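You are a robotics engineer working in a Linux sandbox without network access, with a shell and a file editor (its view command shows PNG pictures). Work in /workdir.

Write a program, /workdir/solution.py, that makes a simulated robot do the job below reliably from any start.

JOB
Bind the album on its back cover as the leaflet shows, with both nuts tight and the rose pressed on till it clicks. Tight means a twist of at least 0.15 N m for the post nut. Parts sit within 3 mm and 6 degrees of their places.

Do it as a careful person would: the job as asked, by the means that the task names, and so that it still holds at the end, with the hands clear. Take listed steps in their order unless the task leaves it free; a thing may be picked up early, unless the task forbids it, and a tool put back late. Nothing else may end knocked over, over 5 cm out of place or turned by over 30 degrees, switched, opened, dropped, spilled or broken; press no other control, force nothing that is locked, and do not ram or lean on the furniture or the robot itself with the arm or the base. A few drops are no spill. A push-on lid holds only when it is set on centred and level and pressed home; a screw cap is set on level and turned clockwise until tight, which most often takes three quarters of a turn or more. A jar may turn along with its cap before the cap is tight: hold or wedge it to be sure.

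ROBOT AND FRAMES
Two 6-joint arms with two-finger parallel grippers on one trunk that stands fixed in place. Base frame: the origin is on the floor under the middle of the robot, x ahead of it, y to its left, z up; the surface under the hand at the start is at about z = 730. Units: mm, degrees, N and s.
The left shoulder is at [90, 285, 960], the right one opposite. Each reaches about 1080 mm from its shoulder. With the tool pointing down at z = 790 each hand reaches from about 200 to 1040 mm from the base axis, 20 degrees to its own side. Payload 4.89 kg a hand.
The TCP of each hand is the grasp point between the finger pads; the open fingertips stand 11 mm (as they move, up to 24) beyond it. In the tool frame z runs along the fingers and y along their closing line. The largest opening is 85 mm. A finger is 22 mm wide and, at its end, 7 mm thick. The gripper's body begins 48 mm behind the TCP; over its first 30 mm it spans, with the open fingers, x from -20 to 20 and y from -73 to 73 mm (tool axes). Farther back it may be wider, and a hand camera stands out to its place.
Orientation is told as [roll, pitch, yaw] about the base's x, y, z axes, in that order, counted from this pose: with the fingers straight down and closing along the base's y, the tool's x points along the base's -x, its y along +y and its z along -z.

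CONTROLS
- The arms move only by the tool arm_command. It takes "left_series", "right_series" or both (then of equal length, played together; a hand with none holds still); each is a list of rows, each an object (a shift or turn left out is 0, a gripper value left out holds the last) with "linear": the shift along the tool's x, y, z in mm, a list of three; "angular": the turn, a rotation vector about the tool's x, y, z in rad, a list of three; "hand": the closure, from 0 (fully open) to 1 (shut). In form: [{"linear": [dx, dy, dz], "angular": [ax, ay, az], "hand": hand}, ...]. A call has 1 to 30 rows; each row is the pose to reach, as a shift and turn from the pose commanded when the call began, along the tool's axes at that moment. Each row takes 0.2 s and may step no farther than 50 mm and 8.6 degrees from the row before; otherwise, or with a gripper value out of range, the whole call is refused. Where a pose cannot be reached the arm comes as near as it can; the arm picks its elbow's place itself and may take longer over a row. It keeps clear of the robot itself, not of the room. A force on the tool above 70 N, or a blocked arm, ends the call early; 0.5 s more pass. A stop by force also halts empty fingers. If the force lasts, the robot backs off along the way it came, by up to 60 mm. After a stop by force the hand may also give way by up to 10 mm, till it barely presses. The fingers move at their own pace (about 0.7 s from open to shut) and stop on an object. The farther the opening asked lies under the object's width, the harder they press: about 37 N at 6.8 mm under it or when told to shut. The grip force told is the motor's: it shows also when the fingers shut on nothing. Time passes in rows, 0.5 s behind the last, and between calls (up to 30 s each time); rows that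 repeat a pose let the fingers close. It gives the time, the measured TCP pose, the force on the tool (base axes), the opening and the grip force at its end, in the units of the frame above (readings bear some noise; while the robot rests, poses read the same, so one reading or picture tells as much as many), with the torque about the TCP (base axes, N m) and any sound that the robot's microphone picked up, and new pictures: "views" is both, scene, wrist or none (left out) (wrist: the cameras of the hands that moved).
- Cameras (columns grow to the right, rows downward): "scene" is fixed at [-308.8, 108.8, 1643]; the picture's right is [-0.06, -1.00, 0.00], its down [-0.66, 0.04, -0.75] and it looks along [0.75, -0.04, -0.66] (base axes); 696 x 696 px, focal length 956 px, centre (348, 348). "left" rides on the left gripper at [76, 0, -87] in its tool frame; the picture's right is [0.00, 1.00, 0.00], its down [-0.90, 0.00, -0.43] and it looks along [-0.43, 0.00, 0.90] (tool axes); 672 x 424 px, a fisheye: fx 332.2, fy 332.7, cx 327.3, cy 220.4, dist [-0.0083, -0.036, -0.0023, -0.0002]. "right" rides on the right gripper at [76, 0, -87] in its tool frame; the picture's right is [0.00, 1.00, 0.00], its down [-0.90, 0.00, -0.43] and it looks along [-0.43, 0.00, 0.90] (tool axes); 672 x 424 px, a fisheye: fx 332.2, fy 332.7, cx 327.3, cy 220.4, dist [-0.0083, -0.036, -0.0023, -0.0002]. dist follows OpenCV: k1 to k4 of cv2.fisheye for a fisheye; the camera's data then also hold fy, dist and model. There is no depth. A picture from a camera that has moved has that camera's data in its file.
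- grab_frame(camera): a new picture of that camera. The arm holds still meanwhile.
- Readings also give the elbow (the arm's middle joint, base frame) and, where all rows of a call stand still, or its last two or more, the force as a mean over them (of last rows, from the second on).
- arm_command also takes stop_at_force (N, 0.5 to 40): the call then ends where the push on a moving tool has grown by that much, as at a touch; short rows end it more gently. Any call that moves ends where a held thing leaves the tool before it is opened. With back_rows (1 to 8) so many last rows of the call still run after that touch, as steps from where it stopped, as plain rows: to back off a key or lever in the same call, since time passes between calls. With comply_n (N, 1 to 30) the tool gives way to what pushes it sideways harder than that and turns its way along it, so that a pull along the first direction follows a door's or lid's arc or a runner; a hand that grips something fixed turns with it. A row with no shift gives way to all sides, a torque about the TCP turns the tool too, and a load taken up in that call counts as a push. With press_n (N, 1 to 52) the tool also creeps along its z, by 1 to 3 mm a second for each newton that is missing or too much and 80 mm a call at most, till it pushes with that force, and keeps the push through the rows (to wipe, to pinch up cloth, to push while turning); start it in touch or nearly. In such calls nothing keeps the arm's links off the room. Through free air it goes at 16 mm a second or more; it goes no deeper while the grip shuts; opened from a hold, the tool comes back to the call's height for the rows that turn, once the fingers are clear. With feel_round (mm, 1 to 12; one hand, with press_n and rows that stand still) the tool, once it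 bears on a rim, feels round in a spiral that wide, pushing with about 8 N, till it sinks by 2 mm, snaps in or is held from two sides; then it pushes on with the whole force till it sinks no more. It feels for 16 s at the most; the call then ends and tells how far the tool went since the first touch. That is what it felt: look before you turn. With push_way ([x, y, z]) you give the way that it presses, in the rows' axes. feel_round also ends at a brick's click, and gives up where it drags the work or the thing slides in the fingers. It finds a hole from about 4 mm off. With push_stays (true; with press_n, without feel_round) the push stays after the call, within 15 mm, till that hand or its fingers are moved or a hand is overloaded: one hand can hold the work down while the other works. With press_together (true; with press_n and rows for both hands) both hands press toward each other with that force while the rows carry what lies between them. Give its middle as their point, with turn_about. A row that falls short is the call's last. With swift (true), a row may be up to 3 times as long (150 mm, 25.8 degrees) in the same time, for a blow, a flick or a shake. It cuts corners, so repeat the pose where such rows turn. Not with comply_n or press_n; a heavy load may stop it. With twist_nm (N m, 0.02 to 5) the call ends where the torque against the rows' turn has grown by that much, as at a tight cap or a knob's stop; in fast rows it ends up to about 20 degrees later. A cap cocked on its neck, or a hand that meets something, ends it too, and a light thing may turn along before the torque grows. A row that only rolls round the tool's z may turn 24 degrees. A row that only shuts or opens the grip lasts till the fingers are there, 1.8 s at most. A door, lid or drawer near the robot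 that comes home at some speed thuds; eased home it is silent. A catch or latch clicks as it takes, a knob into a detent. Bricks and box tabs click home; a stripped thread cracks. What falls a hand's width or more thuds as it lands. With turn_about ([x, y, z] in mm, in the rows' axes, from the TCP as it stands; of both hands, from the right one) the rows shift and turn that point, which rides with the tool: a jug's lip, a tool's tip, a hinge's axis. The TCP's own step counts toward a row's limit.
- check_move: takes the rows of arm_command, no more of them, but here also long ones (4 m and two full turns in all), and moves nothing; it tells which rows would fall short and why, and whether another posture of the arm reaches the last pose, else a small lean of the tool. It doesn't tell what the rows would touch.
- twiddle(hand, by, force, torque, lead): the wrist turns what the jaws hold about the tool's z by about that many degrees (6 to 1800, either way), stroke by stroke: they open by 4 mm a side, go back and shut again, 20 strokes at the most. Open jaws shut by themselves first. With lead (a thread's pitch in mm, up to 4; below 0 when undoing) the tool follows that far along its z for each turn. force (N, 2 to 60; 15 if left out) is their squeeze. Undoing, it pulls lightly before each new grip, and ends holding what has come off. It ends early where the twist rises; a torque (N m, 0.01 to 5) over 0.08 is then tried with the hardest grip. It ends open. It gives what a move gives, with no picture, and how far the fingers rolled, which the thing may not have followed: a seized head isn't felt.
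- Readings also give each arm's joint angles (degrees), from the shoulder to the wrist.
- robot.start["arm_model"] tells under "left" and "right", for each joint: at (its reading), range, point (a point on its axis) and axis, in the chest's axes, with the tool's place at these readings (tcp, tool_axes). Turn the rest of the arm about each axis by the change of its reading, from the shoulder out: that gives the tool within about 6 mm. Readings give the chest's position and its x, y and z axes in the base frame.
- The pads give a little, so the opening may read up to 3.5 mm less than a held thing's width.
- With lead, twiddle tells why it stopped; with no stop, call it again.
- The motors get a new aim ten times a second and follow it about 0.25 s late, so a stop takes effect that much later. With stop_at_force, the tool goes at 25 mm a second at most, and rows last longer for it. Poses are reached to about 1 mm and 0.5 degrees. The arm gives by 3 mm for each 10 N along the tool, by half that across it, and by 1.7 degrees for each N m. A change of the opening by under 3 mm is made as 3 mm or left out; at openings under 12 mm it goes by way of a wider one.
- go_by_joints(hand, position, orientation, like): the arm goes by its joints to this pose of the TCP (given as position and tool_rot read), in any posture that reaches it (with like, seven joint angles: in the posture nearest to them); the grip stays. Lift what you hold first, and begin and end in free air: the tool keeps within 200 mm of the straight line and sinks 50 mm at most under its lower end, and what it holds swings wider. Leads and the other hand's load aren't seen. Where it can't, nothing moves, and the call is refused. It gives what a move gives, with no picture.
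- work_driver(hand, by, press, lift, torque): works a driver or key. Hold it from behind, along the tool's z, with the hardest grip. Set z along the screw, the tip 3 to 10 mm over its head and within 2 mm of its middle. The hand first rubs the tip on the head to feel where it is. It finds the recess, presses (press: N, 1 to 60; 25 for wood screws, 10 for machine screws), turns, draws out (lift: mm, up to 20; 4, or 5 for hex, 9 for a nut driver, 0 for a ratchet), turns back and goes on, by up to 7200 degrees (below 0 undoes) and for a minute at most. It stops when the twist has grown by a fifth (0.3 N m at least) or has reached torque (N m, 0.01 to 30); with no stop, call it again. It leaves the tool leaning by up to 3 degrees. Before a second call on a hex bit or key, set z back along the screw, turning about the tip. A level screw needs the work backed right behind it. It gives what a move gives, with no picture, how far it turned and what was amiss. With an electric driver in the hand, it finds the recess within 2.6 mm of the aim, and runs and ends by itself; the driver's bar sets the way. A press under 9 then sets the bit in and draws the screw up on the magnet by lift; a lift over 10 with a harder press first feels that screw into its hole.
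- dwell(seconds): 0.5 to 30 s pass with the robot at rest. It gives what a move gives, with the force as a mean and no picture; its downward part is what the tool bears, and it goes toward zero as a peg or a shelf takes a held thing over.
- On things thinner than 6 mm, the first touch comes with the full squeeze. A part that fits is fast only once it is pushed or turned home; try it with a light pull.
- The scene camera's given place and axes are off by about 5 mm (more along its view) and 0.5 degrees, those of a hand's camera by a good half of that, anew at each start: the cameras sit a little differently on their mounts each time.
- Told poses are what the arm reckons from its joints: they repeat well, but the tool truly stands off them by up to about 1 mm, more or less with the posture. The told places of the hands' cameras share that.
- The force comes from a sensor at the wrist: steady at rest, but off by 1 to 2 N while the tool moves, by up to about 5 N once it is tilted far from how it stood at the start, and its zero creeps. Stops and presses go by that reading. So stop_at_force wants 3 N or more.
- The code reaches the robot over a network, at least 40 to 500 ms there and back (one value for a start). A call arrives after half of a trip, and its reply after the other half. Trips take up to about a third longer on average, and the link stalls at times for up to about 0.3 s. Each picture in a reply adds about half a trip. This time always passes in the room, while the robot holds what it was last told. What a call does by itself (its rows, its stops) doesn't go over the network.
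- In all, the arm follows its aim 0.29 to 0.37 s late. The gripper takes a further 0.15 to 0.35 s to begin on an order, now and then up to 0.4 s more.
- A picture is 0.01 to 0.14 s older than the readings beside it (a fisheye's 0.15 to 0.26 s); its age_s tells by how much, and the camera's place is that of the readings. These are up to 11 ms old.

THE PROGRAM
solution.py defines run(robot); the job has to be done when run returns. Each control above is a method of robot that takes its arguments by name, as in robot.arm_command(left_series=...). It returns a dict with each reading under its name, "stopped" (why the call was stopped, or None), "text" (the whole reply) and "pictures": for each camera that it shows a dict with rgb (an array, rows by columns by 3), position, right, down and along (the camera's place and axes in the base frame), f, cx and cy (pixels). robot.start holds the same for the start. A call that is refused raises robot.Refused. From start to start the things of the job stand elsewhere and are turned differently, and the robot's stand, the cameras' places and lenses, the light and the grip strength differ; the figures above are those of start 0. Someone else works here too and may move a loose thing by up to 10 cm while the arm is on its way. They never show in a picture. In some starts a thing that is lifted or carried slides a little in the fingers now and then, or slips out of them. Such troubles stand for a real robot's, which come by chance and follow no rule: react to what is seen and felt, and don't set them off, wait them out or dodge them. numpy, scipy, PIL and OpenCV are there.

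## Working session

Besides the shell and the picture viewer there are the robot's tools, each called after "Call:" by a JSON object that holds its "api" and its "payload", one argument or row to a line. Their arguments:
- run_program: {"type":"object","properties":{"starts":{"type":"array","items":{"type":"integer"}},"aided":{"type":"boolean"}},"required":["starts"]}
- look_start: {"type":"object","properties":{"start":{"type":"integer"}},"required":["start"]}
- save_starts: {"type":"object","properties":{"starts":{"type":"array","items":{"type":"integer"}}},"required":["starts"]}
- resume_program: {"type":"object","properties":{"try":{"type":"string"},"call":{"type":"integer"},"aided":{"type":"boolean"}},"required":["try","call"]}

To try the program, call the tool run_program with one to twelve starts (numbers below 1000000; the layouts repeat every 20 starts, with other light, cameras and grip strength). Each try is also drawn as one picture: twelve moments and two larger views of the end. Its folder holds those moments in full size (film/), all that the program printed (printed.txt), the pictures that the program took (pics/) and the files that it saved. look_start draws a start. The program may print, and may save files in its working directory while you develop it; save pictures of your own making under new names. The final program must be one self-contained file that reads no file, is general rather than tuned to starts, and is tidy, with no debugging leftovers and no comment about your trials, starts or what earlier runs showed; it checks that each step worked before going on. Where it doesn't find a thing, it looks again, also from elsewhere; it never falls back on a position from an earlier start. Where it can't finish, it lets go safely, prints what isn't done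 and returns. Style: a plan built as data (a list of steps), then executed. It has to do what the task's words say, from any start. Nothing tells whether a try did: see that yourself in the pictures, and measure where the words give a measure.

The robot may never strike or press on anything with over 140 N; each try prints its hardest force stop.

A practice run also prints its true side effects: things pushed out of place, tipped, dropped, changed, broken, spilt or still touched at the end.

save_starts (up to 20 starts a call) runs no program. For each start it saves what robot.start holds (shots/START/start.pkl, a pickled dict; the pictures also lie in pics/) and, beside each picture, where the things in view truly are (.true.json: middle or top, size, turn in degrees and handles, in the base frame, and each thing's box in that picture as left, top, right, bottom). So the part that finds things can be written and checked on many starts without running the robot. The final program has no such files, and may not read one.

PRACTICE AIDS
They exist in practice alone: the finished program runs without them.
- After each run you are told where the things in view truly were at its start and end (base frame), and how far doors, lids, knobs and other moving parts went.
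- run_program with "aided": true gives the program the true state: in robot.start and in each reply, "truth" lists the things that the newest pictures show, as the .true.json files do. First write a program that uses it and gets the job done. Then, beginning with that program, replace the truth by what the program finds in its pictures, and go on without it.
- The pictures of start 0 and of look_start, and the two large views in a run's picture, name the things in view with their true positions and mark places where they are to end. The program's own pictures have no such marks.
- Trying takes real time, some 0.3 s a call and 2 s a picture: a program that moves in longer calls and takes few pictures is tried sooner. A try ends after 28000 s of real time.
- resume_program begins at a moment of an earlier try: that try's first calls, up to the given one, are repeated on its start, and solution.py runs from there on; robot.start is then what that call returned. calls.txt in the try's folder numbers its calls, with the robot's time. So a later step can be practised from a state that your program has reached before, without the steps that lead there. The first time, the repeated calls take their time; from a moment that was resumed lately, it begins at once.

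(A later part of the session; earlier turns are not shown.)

```bash
cd /workdir && ls && wc -l src/*.py && cat src/e_job.py
```

```text
build.sh
cam0.py
core.py
dev
ed.py
lg.py
mkstate.py
pics
py
runs
shots
solution.py
src
src_022
src_027
src_032
src_039
src_044
start0
tl.py
tr
v
w
   73 src/a_head.py
  147 src/b_kit.py
  322 src/c_vision.py
  155 src/d_arm.py
  859 src/e_job.py
 1556 total

# ---------------------------------------------------------------- the job

@dataclass(eq=False)
class Part:
    kind: Kind
    pose: np.ndarray
    strayed: bool = False   # it has fallen or been moved, and may lie in the way
    blocked: tuple = ()     # the spots where the fingers could not get down beside it


# hold is the part's pose in the tool's frame; direct tells whether it needs no second grip.
Grasp = namedtuple("Grasp", "arm hold width direct")

ALBUM_HALF = (77, 57)   # with its corner holders
ROOM = 9.0              # by how much the fingers open wider than what they take
LEANS = (0, 8, -8, 16, -16, 24, 32, 40, 48)     # of the hand, about the fingers' closing line
ROLLS = (0, 10, -10, 14, -14)                   # of the hand, about a spacer's length
SHIFTS = (0, 12, -12, 24, -24, 36, -36)         # of the grip, along a spacer's length
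HAND = np.array([*product((-40, 100), (-40, 40), (-70,)), *product((-50, 50), (-60, 60), (-120, -200))])
SHAFTS = np.array([post + share * POST_HEIGHT * UP for post in POSTS for share in np.linspace(0, 1, 7)])
ATTEMPTS = 6


def gap(points, pose, half):
    """The distance, seen from above, from each point to a box; negative inside it."""
    out = abs(apply(inv(level(pose[:3, 3], yaw_of(pose))), points)[..., :2]) - half
    return norm(np.maximum(out, 0), axis=-1) + np.minimum(out.max(-1), 0)


def fingertips(tool, width):
    return apply(tool, [(x, side * (width / 2 + y), TIP)
                        for x in (-FINGER, 0, FINGER) for y in (0, 8) for side in (-1, 1)])


def backed_off(tool, distance):
    return tool @ frame((0, 0, -distance))


def hold_for(kind, turn, shift, roll, lean):
    """A part's pose in the tool's frame with the hand turned, shifted, rolled and leant on its grip."""
    spot = np.add(kind.grip, (0, shift * sine(turn) + kind.waist * abs(sine(turn)), 0))
    low_corner = frame((12.5 * sine(lean), 0, -FINGER * abs(sine(lean))), (0, lean, 0))
    tips = level(spot, turn) @ FINGERS_DOWN @ frame(turn=(roll, 0, 0)) @ low_corner
    return inv(backed_off(tips, TIP))


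def is_gripping(grasp):
    return abs(grasp.arm.reading("width") - grasp.width + 1.5) < 5


def seats_for(kind, seat):
    """The poses in which a part sits rightly on its seat."""
    return [seat @ level((0, 0, 0), turn) for turn in range(0, 360, max(kind.repeat, 15))]


class Job:
    def __init__(self, robot):
        self.robot = robot
        self.arms = [Arm(robot, side) for side in ("right", "left")]
        self.arm = None     # the arm at work; the other one is parked
        self.album = None   # the back cover's pose
        self.stack = 1.0    # the height at which the next part comes to lie
        self.top = None     # the step that laid the stack's newest layer
        self.loose = []     # the parts that lie about
        self.wanted = [step.part for step in PLAN if step.part]
        self.held = None    # the part in the hand and its grasp
        self.grasp = None
        self.lost = None    # a part that has left the hand, at the pose where it did so
        self.nutted = []    # the spots of the posts that have their nut

    # ------------------------------------------------------------ getting about

    def aloft(self, tool):
        """The tool's pose, raised until the fingers and their load clear the posts."""
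        lowest = fingertips(tool, 30)[:, 2].min() - (5 if self.held else 0)
        return raised(tool, max(0, self.album[2, 3] + POST_HEIGHT + 10 - lowest))

    def travel(self, goal, **options):
        self.arm.go(self.aloft(self.arm.pose), self.aloft(goal), goal, **options)

    def park(self, arm):
        high = arm.within_reach(level(arm.base * (1, 1.1, 0) + (400, 0, MAT_TOP + 260), 0) @ FINGERS_DOWN)
        if apart(arm.pose, high) > 5:
            arm.go(raised(arm.pose, max(0, MAT_TOP + 120 - arm.pose[2, 3])), high)

    def use(self, arm):
        """Makes this the arm at work, with the other one out of its way."""
        if arm is not self.arm:
            for other in self.arms:
                if other is not arm:
                    self.park(other)
            self.arm = arm
        if arm.album is None:
            self.measure_album()
        self.album = arm.album

    def look_from(self, x, y, height, turn=0):
        """A picture with the hand over this spot of the album's frame, or as near as it gets."""
        for extra in (0, 30, -30):
            pose = self.arm.within_reach(self.album @ level((x, y, height), turn + extra) @ FINGERS_DOWN)
            if self.arm.reaches(pose):
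                break
        self.travel(pose, width=OPENING)
        return self.arm.look()

    # ------------------------------------------------------------ finding things

    def overviews(self):
        """Pictures of the table: those at hand first, then new ones from elsewhere."""
        pictures = self.robot.start["pictures"]
        yield View(pictures["scene"])
        for arm in self.arms:
            yield View(pictures[arm.side])
        for arm in self.arms:
            self.park(arm)
        yield View(self.robot.grab_frame(camera="scene")["pictures"]["scene"])
        for arm in self.arms:
            yield arm.look()
            arm.go(frame((100, -0.8 * arm.base[1], 0)) @ arm.pose)
            yield arm.look()
            self.park(arm)

    def find_album(self):
        for view in self.overviews():
            for guess in search(HOLDERS, [view], frame((650, 0, MAT_TOP + 3)), (450, 900), (0, 180), 6):
                holders = fit(HOLDERS, [view], guess, 1, 0.1, (4, 3, 2))
                covers = [fit(BACK_COVER, [view], holders.pose @ level((0, 0, 0), turn), 1, 0.1, (3, 2))
                          for turn in (0, 180)]
                cover = max(covers, key=lambda sighting: sighting.support)
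                if (holders.support > 0.6 and cover.support > 0.8
                        and sheet_at(cover.pose, [view]) == "back cover"):
                    return level(cover.pose[:3, 3], yaw_of(cover.pose))
        raise Trouble("the back cover is nowhere to be seen")

    def lower_tips(self, point, turn, width):
        """Lowers the fingertips, so far apart, toward a point (album's frame); tells whether they touch."""
        arm = self.arm
        goals = [self.album @ level(point + TIP * UP, turn + half) @ FINGERS_DOWN for half in (0, 180)]
        goal = min(goals, key=lambda pose: abs(arm.posture(pose)[1]))
        arm.go(self.aloft(arm.pose))
        arm.go(self.aloft(goal), width=width)
        return bool(arm.move(goal, pace=4, stop_at_force=5))

    def tip_height(self):
        return self.arm.pose[2, 3] - TIP - self.album[2, 3]

    def feel_height(self, spot, lowest, width=14, press=0):
        """Touches a spot of the album, maybe presses it, and tells its height."""
        if not self.lower_tips(np.append(spot, lowest), 90, width):
            raise Trouble("the fingers met nothing on the album")
        if press:
            self.arm.press(press)
        height = self.tip_height()
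        self.withdraw()
        return height

    def measure_album(self):
        """Has the arm at work measure the back cover, and its own camera against it."""
        arm = self.arm
        view = self.look_from(0, 0, 160)
        seen = back_cover_in(view, self.album)
        self.album = level((*seen[:2, 3], self.album[2, 3]), yaw_of(seen))
        self.album = raised(self.album, self.feel_height((5, 0), -12))
        spots = ((0, -40, 96, 0), (0, 40, 96, 0), (*SPINE, 96, -90), (*SPINE, 96, 90), (0, 0, 96, 180))
        views = [view] + [self.look_from(*spot) for spot in spots]
        arm.mount, arm.album = calibrate(views, arm.mount, self.album)

    def is_new(self, kind, pose):
        """Whether a sighting is neither a known part, nor a piece of one, nor a part in place."""
        sheets = [part.pose for part in self.loose if part.kind.name in SHADES]
        if kind.name in SHADES:
            likenesses = sheets
        elif kind.name == "spacer":
            likenesses = [part.pose for part in self.known(kind)]
            likenesses += [sheet @ frame((*SPINE, 0)) for sheet in sheets + [self.album]]
        else:
            likenesses = [part.pose for part in self.loose]
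            likenesses += [self.album @ frame((*spot, 0)) for spot in self.nutted]
        return all(apart(pose, likeness) > 10 for likeness in likenesses)

    def lying(self, kind, spot, height=0.0):
        """The plane of a part that lies at a spot, so high over the mat."""
        return level((*spot[:2, 3], self.album[2, 3] - COVER_DEPTH + kind.depth + height), yaw_of(self.album))

    def sight(self, kind, views, plane, reach):
        """The poses of the parts of a kind that lie in a plane and are not known yet."""
        count = self.wanted.count(kind.name)
        for sighting in recognise(kind, views, plane, reach, 2 * count + 8):
            if len(self.known(kind)) < count and self.is_new(kind, sighting.pose):
                yield sighting.pose

    def look_around(self, pose):
        """Sets of pictures of a place: first from above, then from all sides as well."""
        x, y, _ = (inv(self.album) @ pose)[:3, 3]
        views = []
        for stands in ((0, -110), (0, 40)), ((90, 70), (180, 70), (270, 70)):
            views += [self.look_from(x - back * sine(turn + 90), np.clip(y - back * sine(turn), -200, 100),
                                     170, turn) for turn, back in stands]
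            yield views

    def spot(self, part, views):
        """Finds a part again near its last pose; it may lie or lean on other things."""
        kind = KINDS[part.kind.name]
        looks = (kind, OVERTURNED_SPACER) if kind.name == "spacer" else (kind,)
        planes = [self.lying(kind, part.pose, height) for height in (0, 11, self.stack + 3, POST_HEIGHT + 3)]
        if not kind.small:
            planes += [self.lying(kind, part.pose, height) @ level((0, 0, 0), way) @ frame(turn=(0, tilt, 0))
                       for height, tilt in ((15, 20), (40, 20), (35, 45)) for way in range(0, 360, 45)]
        for plane, look in product(planes, looks):
            for pose in self.sight(look, views, plane, (130, 130)):
                overturned = kind.name == "spacer" and shows_underside(pose, views)
                if overturned or look is kind:
                    self.loose.append(Part(OVERTURNED_SPACER if overturned else kind, pose, strayed=True))
                    return self.loose[-1]
        return None

    def look_for(self, part):
        """Looks for a part around its last pose; tells what was found, and the pictures."""
        for views in self.look_around(part.pose):
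            found = self.spot(part, views)
            if found:
                break
        return found, views

    def known(self, kind):
        return [part for part in self.loose if part.kind.name == kind.name]

    def survey(self, rows=(-30,), height=200):
        """Looks the whole mat over and notes where the loose parts are."""
        views = [self.look_from(x, y, height) for y in rows for x in (390, 220, 50, -120, -290)]
        self.loose = []
        for kind in KINDS.values():
            if kind.name in self.wanted:
                plane = self.lying(kind, self.album @ frame((*MAT[0], 0)))
                for pose in self.sight(kind, views, plane, MAT[1] + 100):
                    self.loose.append(Part(kind, pose))
        return views

    def get_ready(self, step):
        self.album = self.find_album()
        ends = [self.album @ frame((x, 0, 0)) for x in (-300, 0, 300)]
        for arm in sorted(self.arms, key=lambda arm: -max(map(arm.radius, ends))):
            if arm.posture(raised(self.album, TIP) @ FINGERS_DOWN)[0] > 40:
                self.use(arm)
        if self.arm is None:
            raise Trouble("the back cover is out of reach")
        self.survey()

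    # ------------------------------------------------------------ taking things

    def crowding(self, points, but):
        """The least distance from each point to the album and to the other loose parts."""
        boxes = [(part.pose, part.kind.half) for part in self.loose if part is not but]
        return np.min([gap(points, *box) for box in boxes + [(self.album, ALBUM_HALF)]], 0)

    def headroom(self, points):
        """The least height of some points over the mat or, beside it, over the table."""
        local = apply(inv(self.album), points)
        beside = gap(local, frame((*MAT[0], 0)), MAT[1]) > 1
        return (local[:, 2] + COVER_DEPTH + MAT_DEPTH * beside).min()

    def clears_album(self, tool, width):
        """Whether fingers that take this width keep off the posts, and the hand off the album."""
        x, y, z = apply(inv(tool) @ self.album, SHAFTS).T
        beside = abs(y) - (width + ROOM) / 2 > np.interp(z, (-50, -20, TIP), (54, 29, 13))
        if not np.all(beside | (z > TIP) | (abs(x) > np.interp(z, (-16, -8), (24, 17)))):
            return False
        points = apply(tool, HAND)
        low = points[points[:, 2] < self.album[2, 3] + POST_HEIGHT + 3]
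        return not len(low) or gap(low, self.album, ALBUM_HALF).min() > 5

    def can_approach(self, tool):
        arm = self.arm
        return arm.can_go(self.aloft(arm.pose), self.aloft(backed_off(tool, 70)), backed_off(tool, -3))

    def grasps(self, part, seat):
        """The ways to take a part that are within reach, each with its cost, the best first."""
        kind, options = part.kind, []
        arms = [arm for arm in self.arms if arm.album is not None]
        shifts, rolls = (SHIFTS, ROLLS) if kind.name == "spacer" else ([0], [0])
        for arm, turn, shift, roll, lean in product(arms, kind.widths, shifts, rolls, LEANS):
            hold = hold_for(kind, turn, shift, roll, lean)
            tool = part.pose @ inv(hold)
            if not (arm.reaches(tool) and arm.reaches(raised(tool, 80))
                    and self.clears_album(tool, kind.widths[turn])):
                continue
            direct = turn in kind.fitting and (shift, roll, lean) == kind.stance
            if direct and kind is not OVERTURNED_SPACER:
                direct = any(arm.reaches(pose @ inv(hold), 20) for pose in seats_for(kind, seat))
            tips = fingertips(tool, kind.widths[turn] + ROOM)
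            room = self.crowding(tips, part).min()
            camera_out = apply(inv(self.album) @ tool, (100, 0, -87))[1] - 180
            cost = ((not direct) * (40 + abs(lean) + (lean < 0) * 6 + abs(shift) / 4 + 2 * abs(roll))
                    + 6 * max(0, -self.headroom(tips))
                    + 25 * np.clip(3 - room, 0, 6) + max(0, camera_out) + 4 * (arm is not self.arm)
                    + max(0, 40 - arm.posture(tool)[0]) / 4 + abs(arm.posture(tool)[1]) / 100
< truncated lines 328-567 >
...     bite = frame(apply(self.grasp.hold, kind.body.belt))
        for x, y, turn in product((-200, 200), (-30, -90, 30), (0, 30, -30, 60, -60)):
            middle = apply(self.album, (x, y, 3))
            outward = unit(np.append(middle[:2] - arm.base[:2], 0))
            tool = (level(middle, turn + np.degrees(np.arctan2(-outward[1], -outward[0]))) @ FINGERS_DOWN
                    @ frame(turn=(0, lean, 0)) @ inv(bite))
            if (self.crowding(fingertips(tool, 40), None).min() > 25 and self.clears_album(tool, 40)
                    and arm.can_go(self.aloft(arm.pose), raised(tool, 120), tool)):
                arm.go(self.aloft(arm.pose), raised(tool, 120), raised(tool, 20), pace=25)
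                arm.move(tool, pace=2, stop_at_force=5)
                self.release()
                arm.go(raised(backed_off(arm.pose, 20), 10), raised(tool, 120), pace=15)
                return middle
        raise Trouble(f"there is no room to turn the {kind.name} over")

    def stand_up(self, kind, spot):
        """Turns a small part over until it is upright; tells whether there is one at this spot."""
        for _ in range(ATTEMPTS):
            pose = self.examine(kind, spot)
            if pose is None:
                return False
            if tilt_of(pose) < 30:
                self.loose.append(Part(kind, pose))
                return True
            self.take_by_the_belt(kind, pose)
            spot = self.tip_upward()
        raise Trouble(f"the {kind.name} does not stay upright")

    def recover(self, kind, views):
        """Finds a small part that has rolled over and stands it up again."""
        def oddness(blob):
            return abs(blob.size / kind.half[0] - 2.1)

        mat, tried = self.album @ frame((*MAT[0], 0)), []
        seen = [blob for view in views for blob in blobs(view, self.album[2, 3] + 5) if oddness(blob) < 0.6]
        for _, spot, _ in sorted(seen, key=oddness):
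            if (gap(spot, mat, MAT[1]) > 70 or self.crowding(spot, None) < -4
                    or any(norm(spot - old) < 12 for old in tried)):
                continue
            if self.stand_up(kind, spot):
                return
            tried.append(spot)

    def fetch(self, kind, seat):
        """Gets a part into the hand, held so that it can be put on its seat (album's frame)."""
        for _ in range(7):
            self.find(kind)
            part, grasp = self.choose(kind, self.album @ seat)
            if self.is_hemmed_in(part, grasp):
                self.push_clear(part)
            elif self.take(part, grasp):
                if self.grasp.direct and part.kind is OVERTURNED_SPACER:
                    self.topple()
                elif self.grasp.direct and tilt_of(FINGERS_DOWN @ self.grasp.hold) < 6:
                    return
                else:
                    self.set_down()
        raise Trouble(f"the {kind.name} could not be taken")

    # ------------------------------------------------------------ the steps

    def bring(self, step, height):
        """Carries a step's part to a pose so high over its seat; tells the seat."""
        kind = KINDS[step.part]
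        place = frame((*step.spot, self.stack + kind.depth))
        self.fetch(kind, place)
        seat = min(seats_for(kind, self.album @ place),
                   key=lambda pose: abs(self.arm.posture(self.carrying(pose))[1]))
        self.travel(self.carrying(raised(seat, height)), pace=30)
        return seat

    def line_up(self, goal):
        """Brings the held part down onto a pose in short hops, until it is exactly over it."""
        self.check_hold()
        marks = self.held.kind.outline.points
        for _ in range(4):
            self.arm.go(self.carrying(raised(goal, 4)), self.carrying(goal), pace=2.5)
            if norm((apply(self.held_pose(), marks) - apply(goal, marks))[:, :2], axis=1).mean() < 0.35:
                return

    def top_layer(self):
        """The pose of the stack's newest layer, to which its holes give some play."""
        kind, (x, y) = KINDS[self.top.part], self.top.spot
        views = [self.look_from(x + ahead, y, self.stack + 95) for ahead in (25, 80)]
        seat = self.album @ frame((x, y, self.stack))
        for sighting in recognise(kind, views, seat, (12, 12), 2, (-4, 5), sure=0.42):
            return sighting.pose
        raise Trouble(f"the {kind.name} is not seen on the stack")

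    def start_afresh(self, why):
        """Gives up a fit: lays the part aside and finds the posts anew, in case they have shifted."""
        self.set_down()
        if self.top:
            seen = self.top_layer() @ inv(frame((*self.top.spot, 0)))
            shift = level((*seen[:2, 3], self.album[2, 3]), yaw_of(seen)) @ inv(self.album)
            for arm in self.arms:
                if arm.album is not None:
                    arm.album = shift @ arm.album
        else:
            self.arm.album = None
        self.use(self.arm)
        raise Trouble(why)

    def nudged(self, pose):
        """A pose and then others round about it, as long as the held part sits well in the fingers."""
        for aside, way in (0, 0), (0, 0), *product((0.8, 1.7), (0, 120, 240, 60, 180, 300)):
            if tilt_of(FINGERS_DOWN @ self.grasp.hold) < 20:
                yield frame((aside * sine(way), aside * sine(way + 90), 0)) @ pose

    def enter(self, entry, depth, is_in):
        """Sets the held part over the top of its posts or stud, trying round about if need be."""
        arm = self.arm
        for aim in self.nudged(entry):
            self.line_up(raised(aim, 2))
            arm.move(self.carrying(raised(aim, -depth)), pace=2, stop_at_force=5)
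            if self.held.kind.small:
                arm.press(8, comply_n=2)
            self.check_hold()
            if is_in():
                return
            arm.go(self.carrying(raised(aim, 6)), pace=4)
        self.start_afresh(f"the {self.held.kind.name} does not go on")

    def holes(self, kind, pose):
        """Where the holes of a sheet or spacer are, measured from the tops of their posts."""
        own = POSTS if kind.name in SHADES else POSTS * (0, 1, 0)
        holes = apply(inv(self.album) @ pose, own - kind.depth * UP)
        return holes[np.argsort(-holes[:, 1])] - POSTS - POST_HEIGHT * UP

    def is_threaded(self):
        holes = self.holes(self.held.kind, self.held_pose())
        return holes[:, 2].max() < -5 and norm(holes[:, :2], axis=1).max() < 3

    def slide_down(self, seat):
        """Lowers the held part along the posts, trying round about wherever it catches."""
        left = None
        for aim in self.nudged(seat):
            if left is not None:
                self.arm.move(self.carrying(raised(aim, left + 3)))
            self.arm.move(self.carrying(raised(aim, -1)), pace=4, stop_at_force=7)
            felt = self.held_pose()[2, 3] - seat[2, 3]
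            self.check_hold()
            left = self.held_pose()[2, 3] - seat[2, 3]
            if left < (4.5 if felt < 1.5 else 1.5) and self.is_threaded():
                return
        self.start_afresh(f"the {self.held.kind.name} sticks on the posts")

    def press_spine(self, kind):
        """Presses the newest layer flat between the posts; tells by how much it lies too high."""
        return self.feel_height(SPINE, self.stack - 8, width=5, press=20) - self.stack - kind.depth

    def fell_into_place(self, part, step):
        """Finds a lost sheet or spacer; if it dropped over the posts, pushes it home."""
        kind, (found, _) = part.kind, self.look_for(part)
        if norm(self.holes(kind, (found or part).pose)[:, :2], axis=1).max() > (3 if found else 15):
            return False
        if found:
            self.loose.remove(found)
        seat = self.album @ frame((*step.spot, self.stack + kind.depth))
        left = self.press_spine(kind)
        if kind.name == "spacer":
            if left > 3:
                self.loose.append(Part(kind, raised(seat, left), strayed=True))
            return abs(left) <= 3
        view = self.look_from(0, 0, self.stack + 130)
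        if left < 3 and recognise(kind, [view], seat, (3, 3), 1, kind.turns(3)):
            return True
        self.look_for(part)
        return False

    def thread(self, step):
        """Puts a sheet or a spacer over both posts and down onto the stack."""
        kind = KINDS[step.part]
        if not (self.lost and self.fell_into_place(self.lost, step)):
            self.lost = None
            seat = self.bring(step, POST_HEIGHT - self.stack + 7)
            self.enter(raised(seat, POST_HEIGHT - self.stack), 8, self.is_threaded)
            self.slide_down(seat)
            self.lost = Part(kind, seat)
            self.release()
            if abs(self.press_spine(kind)) > 2.5:
                raise Trouble(f"the {kind.name} does not lie flat on the stack")
        self.lost = None
        self.stack += kind.depth + 0.15
        self.top = step

    def set_nut(self, step):
        """Sets a nut over the plain tip of its post, where the thread catches it."""
        seat = self.bring(step, POST_HEIGHT - self.stack + 7)
        arm, entry = self.arm, raised(seat, POST_HEIGHT - self.stack)
        weight = arm.load()

        def is_caught():
            """A nut that has not plainly sunk is tried with a light pull."""
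            if self.held_pose()[2, 3] < entry[2, 3] - 2.7:
                return True
            resting = arm.pose
            arm.move(raised(resting, 3.5), pace=1)
            pull = arm.load() - weight
            arm.move(resting, pace=1)
            return pull > 1.7

        self.enter(entry, 8, is_caught)
        self.release()
        self.nutted.append(step.spot)

    def nut_height(self, step, seat):
        """How high a nut sits on its post, over its seat: seen if it can be, or else felt."""
        view = self.arm.look()
        best = max((fit(NUT, [view], raised(seat, height), 0.02, 0.02) for height in (0, 3, 6)),
                   key=lambda sighting: sighting.support)
        ray = best.pose[:3, 3] - view.pose[:3, 3]
        share = (seat[:2, 3] - view.pose[:2, 3]) @ ray[:2] / (ray[:2] @ ray[:2])
        middle = frame(view.pose[:3, 3] + share * ray)
        if best.support > 0.6 and apart(middle, seat) < 3:
            return middle[2, 3] - seat[2, 3]
        height = self.feel_height(step.spot, self.stack - 5) - self.stack
        if height < 8:
            self.nutted.remove(step.spot)
            self.lost = Part(KINDS["nut"], seat)
            raise Trouble("the nut is not on its post")
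        self.travel(view.tool, width=KINDS["nut"].widths[0] + ROOM)
        return height - KINDS["nut"].depth

    def screw_on(self, step):
        """Sets a nut on its post and runs it down until it bears on the cover with the full twist."""
        if step.spot not in self.nutted:
            self.set_nut(step)
        arm, kind = self.arm, KINDS[step.part]
        seat = self.album @ frame((*step.spot, self.stack + kind.depth))
        tool = arm.wrist(apply(seat, np.add(kind.grip, TIP * UP)), -UP)[1]
        self.travel(raised(tool, 25), width=kind.widths[0] + ROOM)
        for _ in range(8):
            arm.go(raised(tool, np.clip(self.nut_height(step, seat) - 1, 0, 7)), pace=8)
            arm.reply = self.robot.twiddle(hand=arm.side, by=900, lead=PITCH, torque=TIGHT)
            stopped = arm.reply["stopped"]
            arm.go(raised(arm.pose, 20), raised(tool, 25), width=kind.widths[0] + ROOM)
            if stopped and "torque asked" in stopped and self.nut_height(step, seat) < 2.5:
                return
        raise Trouble("the nut does not come tight")

    def press_rose(self, step):
        """Sets the rose on its stud and presses, a little harder each time, until it clicks."""
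        stud = apply(inv(self.album) @ self.top_layer(), (*step.spot, 0))
        seat = self.bring(step._replace(spot=stud[:2]), STUD_HEIGHT + 9)
        arm = self.arm
        arm.heard = ""

        def clicked():
            return "snap" in arm.heard or "click" in arm.heard

        self.enter(raised(seat, STUD_HEIGHT), 6,
                   lambda: clicked() or norm(self.held_pose()[:3, 3] - seat[:3, 3]) < 3.5)
        for force in (10, 18, 27, 37, 48):
            if not clicked():
                arm.press(force)
        if not clicked():
            raise Trouble("the rose does not click")
        self.release()

    # ------------------------------------------------------------ working through the plan

    def free_hand(self):
        """Leaves the hand at work empty and clear of the table."""
        arm = self.arm
        if self.held and is_gripping(self.grasp):
            self.set_down()
        elif self.held:
            self.lost, self.held = Part(self.held.kind, self.held_pose()), None
        if arm and arm.reading("grip_force") > 3:
            arm.stay(width=min(OPENING, arm.reading("width") + ROOM))
        if arm and self.aloft(arm.pose)[2, 3] > arm.pose[2, 3] + 2:
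            self.withdraw()

    def stand_back(self, step):
        for arm in self.arms:
            self.park(arm)

    def carry_out(self, step):
        """Does a step, trying anew after each mishap; tells whether it is done."""
        for _ in range(ATTEMPTS):
            try:
                self.free_hand()
                step.action(self, step)
            except (Trouble, self.robot.Refused) as trouble:
                print(f"{step.name}: {trouble}")
                continue
            if step.part:
                self.wanted.remove(step.part)
            return True
        return False


Step = namedtuple("Step", "name action spot part", defaults=(None, None))

PLAN = [
    Step("find the kit", Job.get_ready),
    Step("put on the green page", Job.thread, (0, 0), "green page"),
    Step("put on the first spacer", Job.thread, SPINE, "spacer"),
    Step("put on the yellow page", Job.thread, (0, 0), "yellow page"),
    Step("put on the second spacer", Job.thread, SPINE, "spacer"),
    Step("put on the pink page", Job.thread, (0, 0), "pink page"),
    Step("put on the third spacer", Job.thread, SPINE, "spacer"),
    Step("put on the blue page", Job.thread, (0, 0), "blue page"),
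    Step("put on the fourth spacer", Job.thread, SPINE, "spacer"),
    Step("put on the front cover", Job.thread, (0, 0), "front cover"),
    Step("screw on the first nut", Job.screw_on, tuple(POSTS[0, :2]), "nut"),
    Step("screw on the second nut", Job.screw_on, tuple(POSTS[1, :2]), "nut"),
    Step("press on the rose", Job.press_rose, (46, 26), "rose"),
]
LEAVE = Step("take the hands away", Job.stand_back)


def run(robot):
    job = Job(robot)
    for index, step in enumerate(PLAN):
        if not job.carry_out(step):
            print("Not done:", "; ".join(left.name for left in PLAN[index:]))
            break
    else:
        print("The album is bound.")
    if not job.carry_out(LEAVE):
        print("Not done:", LEAVE.name)
```

```bash
cd /workdir && sed -n 325,570p src/e_job.py
```

```text
        parts = [part for part in self.known(kind) if part.strayed] or self.known(kind)
        options = [(cost, part, grasp) for part in parts for cost, grasp in self.grasps(part, seat)]
        for _, part, grasp in sorted(options, key=lambda option: option[0])[:80]:
            self.use(grasp.arm)
            if self.can_approach(part.pose @ inv(grasp.hold)):
                return part, grasp
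        raise Trouble(f"the {kind.name} is out of reach")

    def follow(self, part, views):
        """Updates a part's pose from close pictures; tells whether it is still where it was."""
        kind = part.kind
        found = recognise(kind, views, part.pose, (12, 12), 2, kind.turns(8), 0.62 if part.strayed else 0.75)
        if not found:
            self.loose.remove(part)
            self.lost = part
            return False
        part.pose = found[0].pose
        if tilt_of(part.pose) < 2.5:
            part.pose = level(part.pose[:3, 3], yaw_of(part.pose))
            above_mat = part.pose[2, 3] - self.lying(kind, part.pose)[2, 3]
            if kind.small and -2.5 < above_mat < 4.5:
                part.pose = fit(kind.outline, views[-1:], raised(part.pose, -above_mat), 0.02, 0.02).pose
        return True

    def take(self, part, grasp):
        """Picks a part up; tells whether it was there to be taken."""
        arm = self.arm

        def tool(distance=0):
            return backed_off(part.pose @ inv(grasp.hold), distance)

        vantage = self.aloft(tool(70))
        if part.kind.small:
            vantage = min((vantage @ frame((0, side, 0)) for side in (-60, 60)),
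                          key=lambda pose: abs(arm.radius(pose) - 600) + 1000 * (not arm.reaches(pose)))
        self.travel(self.aloft(vantage), width=max(grasp.width + ROOM, 60))
        far = arm.look()
        if not self.follow(part, [far]):
            return False
        arm.go(self.aloft(tool(70)), pace=20, width=grasp.width + ROOM)
        if not arm.settle(tool(25), pace=5, stop_at_force=6):
            if not self.follow(part, [far, arm.look()]):
                return False
            arm.settle(tool(), pace=5, stop_at_force=6)
        short = arm.pose[2, 3] - tool()[2, 3]
        if short > 3:
            part.blocked += tuple(fingertips(tool(), grasp.width + ROOM))
        if short > 6.5:
            raise Trouble(f"the fingers met something over the {part.kind.name}")
        self.lift(part, grasp.width, grasp.direct and short < 3)
        self.check_hold()
        return True

    def lift(self, part, width, direct):
        """Shuts the fingers on a part and raises it over the posts."""
        arm = self.arm
        arm.stay(width=0)
        self.grasp = Grasp(arm, inv(arm.pose) @ part.pose, width, direct)
        if not is_gripping(self.grasp):
            raise Trouble(f"the fingers missed the {part.kind.name}")
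        self.held, self.loose = part, [other for other in self.loose if other is not part]
        arm.go(raised(arm.pose, 8), self.aloft(arm.pose), pace=20)

    def check_hold(self):
        """Sees how the held part sits in the fingers, where it may have slid or tipped."""
        kind, view = self.held.kind, self.arm.look()
        if not is_gripping(self.grasp):
            raise Trouble(f"the {kind.name} has left the hand")
        lean = 0.3 if kind.small else 10
        best = fit(kind.outline, [view], self.held_pose(), 3, lean)
        for tip in (0, 10, -10, 20, -20):
            if best.support > (0.6 if tip else 0.85):
                break
            plane = view.tool @ frame((0, 0, 20), (0, tip, 0)) @ frame((0, 0, -20)) @ self.grasp.hold
            for guess in search(kind.outline, [view], plane, (14, 14), kind.turns(20), 2):
                other = fit(kind.outline, [view], guess, 3, lean)
                best = other if other.support > best.support + (0.25 if tip else 0.05) else best
        if best.support < 0.35:
            raise Trouble(f"the {kind.name} is not seen in the hand")
        risen = best.pose[2, 3] - self.held_pose()[2, 3]
        if kind.small and (abs(risen) < 1.8 or best.support < 0.8):
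            best = fit(kind.outline, [view], raised(best.pose, -risen), 0.05, lean)
        self.grasp = self.grasp._replace(hold=inv(view.tool) @ best.pose)

    def carrying(self, pose):
        """The tool's pose that brings the held part to this pose."""
        return pose @ inv(self.grasp.hold)

    def held_pose(self):
        return self.arm.pose @ self.grasp.hold

    def release(self):
        self.held = None
        self.arm.stay(width=self.grasp.width + ROOM)

    def withdraw(self):
        """Raises the empty hand; the robot may halt once as the fingers part from what they touch."""
        clear = self.aloft(backed_off(self.arm.pose, 15))
        if self.arm.move(clear, pace=20):
            self.arm.go(clear, pace=20)

    def free_places(self, part):
        """Poses on the mat where the part would lie clear of everything, the nearest first."""
        kind, here = part.kind, inv(self.album) @ part.pose
        spans = [np.linspace(-half, half, int(half / 8) + 2) for half in np.maximum(kind.half, 28)]
        body = np.array([(x, y, 0) for x, y in product(*spans)])
        spots = np.array([(x, y, kind.depth - COVER_DEPTH) for x, y in product(
            *(np.arange(middle - half, middle + half, 15) for middle, half in zip(*MAT)))])
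        places = []
        for turn in range(-180, 180, 20):
            yaw = yaw_of(here) + turn
            points = spots[:, None] + apply(level((0, 0, 0), yaw), body)
            on_mat = gap(points, frame((*MAT[0], 0)), MAT[1]).max(1) < 0
            room = self.crowding(apply(self.album, points), part).min(1)
            places += [(norm(spot - here[:3, 3]) + abs(turn) / 2, self.album @ level(spot, yaw))
                       for spot in spots[on_mat & (room > 8)]]
        return [pose for _, pose in sorted(places, key=lambda place: place[0])]

    def set_down(self):
        """Lays the held part on a free spot where the arm can take it with the grip that is wanted."""
        arm, kind = self.arm, self.held.kind
        for place in self.free_places(self.held):
            tool = self.carrying(place)
            again = [place @ inv(hold_for(kind, turn, *kind.stance))
                     for turn in kind.fitting[:2] if turn in kind.widths]
            if (arm.radius(place) > NEAREST and arm.reaches(tool) and arm.reaches(self.aloft(tool))
                    and any(arm.reaches(pose, 35) and self.clears_album(pose, 50) for pose in again)
                    and arm.can_go(self.aloft(arm.pose), self.aloft(tool), tool)):
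                self.travel(raised(tool, 12), pace=25)
                arm.move(raised(tool, -0.5), pace=3, stop_at_force=5)
                self.loose.append(Part(kind, self.held_pose(), self.held.strayed))
                self.release()
                return self.withdraw()
        raise Trouble(f"there is no room to set the {kind.name} down")

    def topple(self):
        """Stands the held spacer on its far end, a little past the upright, and lets it tip over."""
        arm, kind = self.arm, self.held.kind
        end = np.sign(self.grasp.hold[2, 1]) * kind.half[1]
        leaning = frame((0, -end, -kind.depth), (-105 * np.sign(end), 0, 0)) @ frame((0, -end, 0))
        for place in self.free_places(self.held):
            tool = self.carrying(place @ leaning)
            way = raised(arm.pose, 90), raised(tool, 90), raised(tool, 12)
            if (arm.radius(tool) - 90 > arm.radius(backed_off(tool, 150)) > NEAREST and arm.reaches(tool)
                    and self.clears_album(tool, 40) and arm.can_go(*way)):
                arm.go(*way, pace=25)
                arm.move(tool, pace=2, stop_at_force=4)
                self.release()
                self.lost = Part(kind, place)
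                return arm.go(raised(tool, 90), pace=15)
        raise Trouble("there is no room to turn the spacer over")

    def is_hemmed_in(self, part, grasp):
        """Whether a spacer lies on the mat with no room for a finger beside it."""
        tips = fingertips(part.pose @ inv(grasp.hold), grasp.width + ROOM)
        return (part.kind.name == "spacer" and part.pose[2, 3] < self.lying(part.kind, part.pose, 5)[2, 3]
                and (part.blocked or gap(tips, self.album, ALBUM_HALF).min() < 2)
                and gap(part.pose[:3, 3], self.album, ALBUM_HALF) > 0)

    def push_clear(self, part):
        """Pushes a spacer along its length to where it has more room."""
        def room(pose):
            return self.crowding(apply(pose, [(0, 0, 0), (0, 120, 0), (0, 168, 0)]), part).clip(max=13).sum()

        start = max((level(part.pose[:3, 3], yaw_of(part.pose) + turn) @ frame((aside, -62, -5.5))
                     for turn in (0, 180) for aside in (0, 8, -8)), key=room)
        local = inv(self.album) @ start
        if self.lower_tips(local[:3, 3], yaw_of(local), 5) and self.tip_height() > local[2, 3] + 4:
            raise Trouble("the fingers do not get behind the spacer")
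        self.arm.move(frame(65 * start[:3, 1]) @ self.arm.pose, pace=5, stop_at_force=10)
        self.loose.remove(part)
        self.lost = part
        self.withdraw()

    def examine(self, kind, spot):
        """The pose of a small part near a spot, seen from all sides, or None."""
        x, y, _ = apply(inv(self.album), spot)
        views = [self.look_from(x - back * sine(turn + 90), y - back * sine(turn), 96, turn)
                 for turn, back in ((0, -70), (0, 25), (90, 25), (180, 25), (270, 25))]
        for upright in recognise(kind, views[1:], frame(spot), (10, 10), 2, sure=0.8):
            return upright.pose
        return fit_body(kind, views, spot)

    def take_by_the_belt(self, kind, pose):
        """Takes an overturned part across its rim, with its top toward the camera's side."""
        arm, top, middle = self.arm, pose[:3, 2], apply(pose, kind.body.belt)
        flat = tilt_of(pose) > 150
        if flat:
            middle[2] = apply(pose, kind.body.points)[:, 2].min() + 4.5
        turns = ANY_TURN if flat else np.degrees(np.arctan2(-top[1], -top[0])) + (0, 13, -13)
        bite = frame((7, 0, TIP - 2) if flat else (-3, 0, TIP - 3.5))
        tools = [level(middle, turn) @ FINGERS_DOWN @ frame(turn=(0, lean, 0)) @ inv(bite)
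                 for lean, turn in product((-30, -20, -10, 0, 10), turns)]

        def overhang(tool):
            """How far the fingers' knuckles reach over the album."""
            return max(0, -gap(fingertips(backed_off(tool, 45), 85), self.album, ALBUM_HALF).min())

        for tool in sorted(tools, key=overhang):
            room = self.crowding(fingertips(tool, kind.widths[0] + ROOM), None).min()
            if (room > -8 and arm.reaches(tool) and self.clears_album(tool, kind.widths[0])
                    and self.can_approach(tool)):
                self.travel(self.aloft(backed_off(tool, 70)), width=kind.widths[0] + ROOM + 3)
                arm.go(backed_off(tool, 25), pace=20)
                arm.move(tool, pace=4, stop_at_force=6)
                return self.lift(Part(kind, pose), kind.widths[0], False)
        raise Trouble(f"the overturned {kind.name} is out of reach")

    def tip_upward(self):
        """Lays the held part down from a hand that leans far over, a quarter turn more upright."""
        arm, kind = self.arm, self.held.kind
        lean = min(58, tilt_of(FINGERS_DOWN @ self.grasp.hold))
        bite = frame(apply(self.grasp.hold, kind.body.belt))
        for x, y, turn in product((-200, 200), (-30, -90, 30), (0, 30, -30, 60, -60)):
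            middle = apply(self.album, (x, y, 3))
            outward = unit(np.append(middle[:2] - arm.base[:2], 0))
            tool = (level(middle, turn + np.degrees(np.arctan2(-outward[1], -outward[0]))) @ FINGERS_DOWN
                    @ frame(turn=(0, lean, 0)) @ inv(bite))
            if (self.crowding(fingertips(tool, 40), None).min() > 25 and self.clears_album(tool, 40)
                    and arm.can_go(self.aloft(arm.pose), raised(tool, 120), tool)):
                arm.go(self.aloft(arm.pose), raised(tool, 120), raised(tool, 20), pace=25)
                arm.move(tool, pace=2, stop_at_force=5)
                self.release()
                arm.go(raised(backed_off(arm.pose, 20), 10), raised(tool, 120), pace=15)
                return middle
        raise Trouble(f"there is no room to turn the {kind.name} over")

    def stand_up(self, kind, spot):
        """Turns a small part over until it is upright; tells whether there is one at this spot."""
        for _ in range(ATTEMPTS):
            pose = self.examine(kind, spot)
            if pose is None:
                return False
            if tilt_of(pose) < 30:
                self.loose.append(Part(kind, pose))
                return True
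            self.take_by_the_belt(kind, pose)
            spot = self.tip_upward()
        raise Trouble(f"the {kind.name} does not stay upright")

    def recover(self, kind, views):
        """Finds a small part that has rolled over and stands it up again."""
        def oddness(blob):
            return abs(blob.size / kind.half[0] - 2.1)

        mat, tried = self.album @ frame((*MAT[0], 0)), []
```

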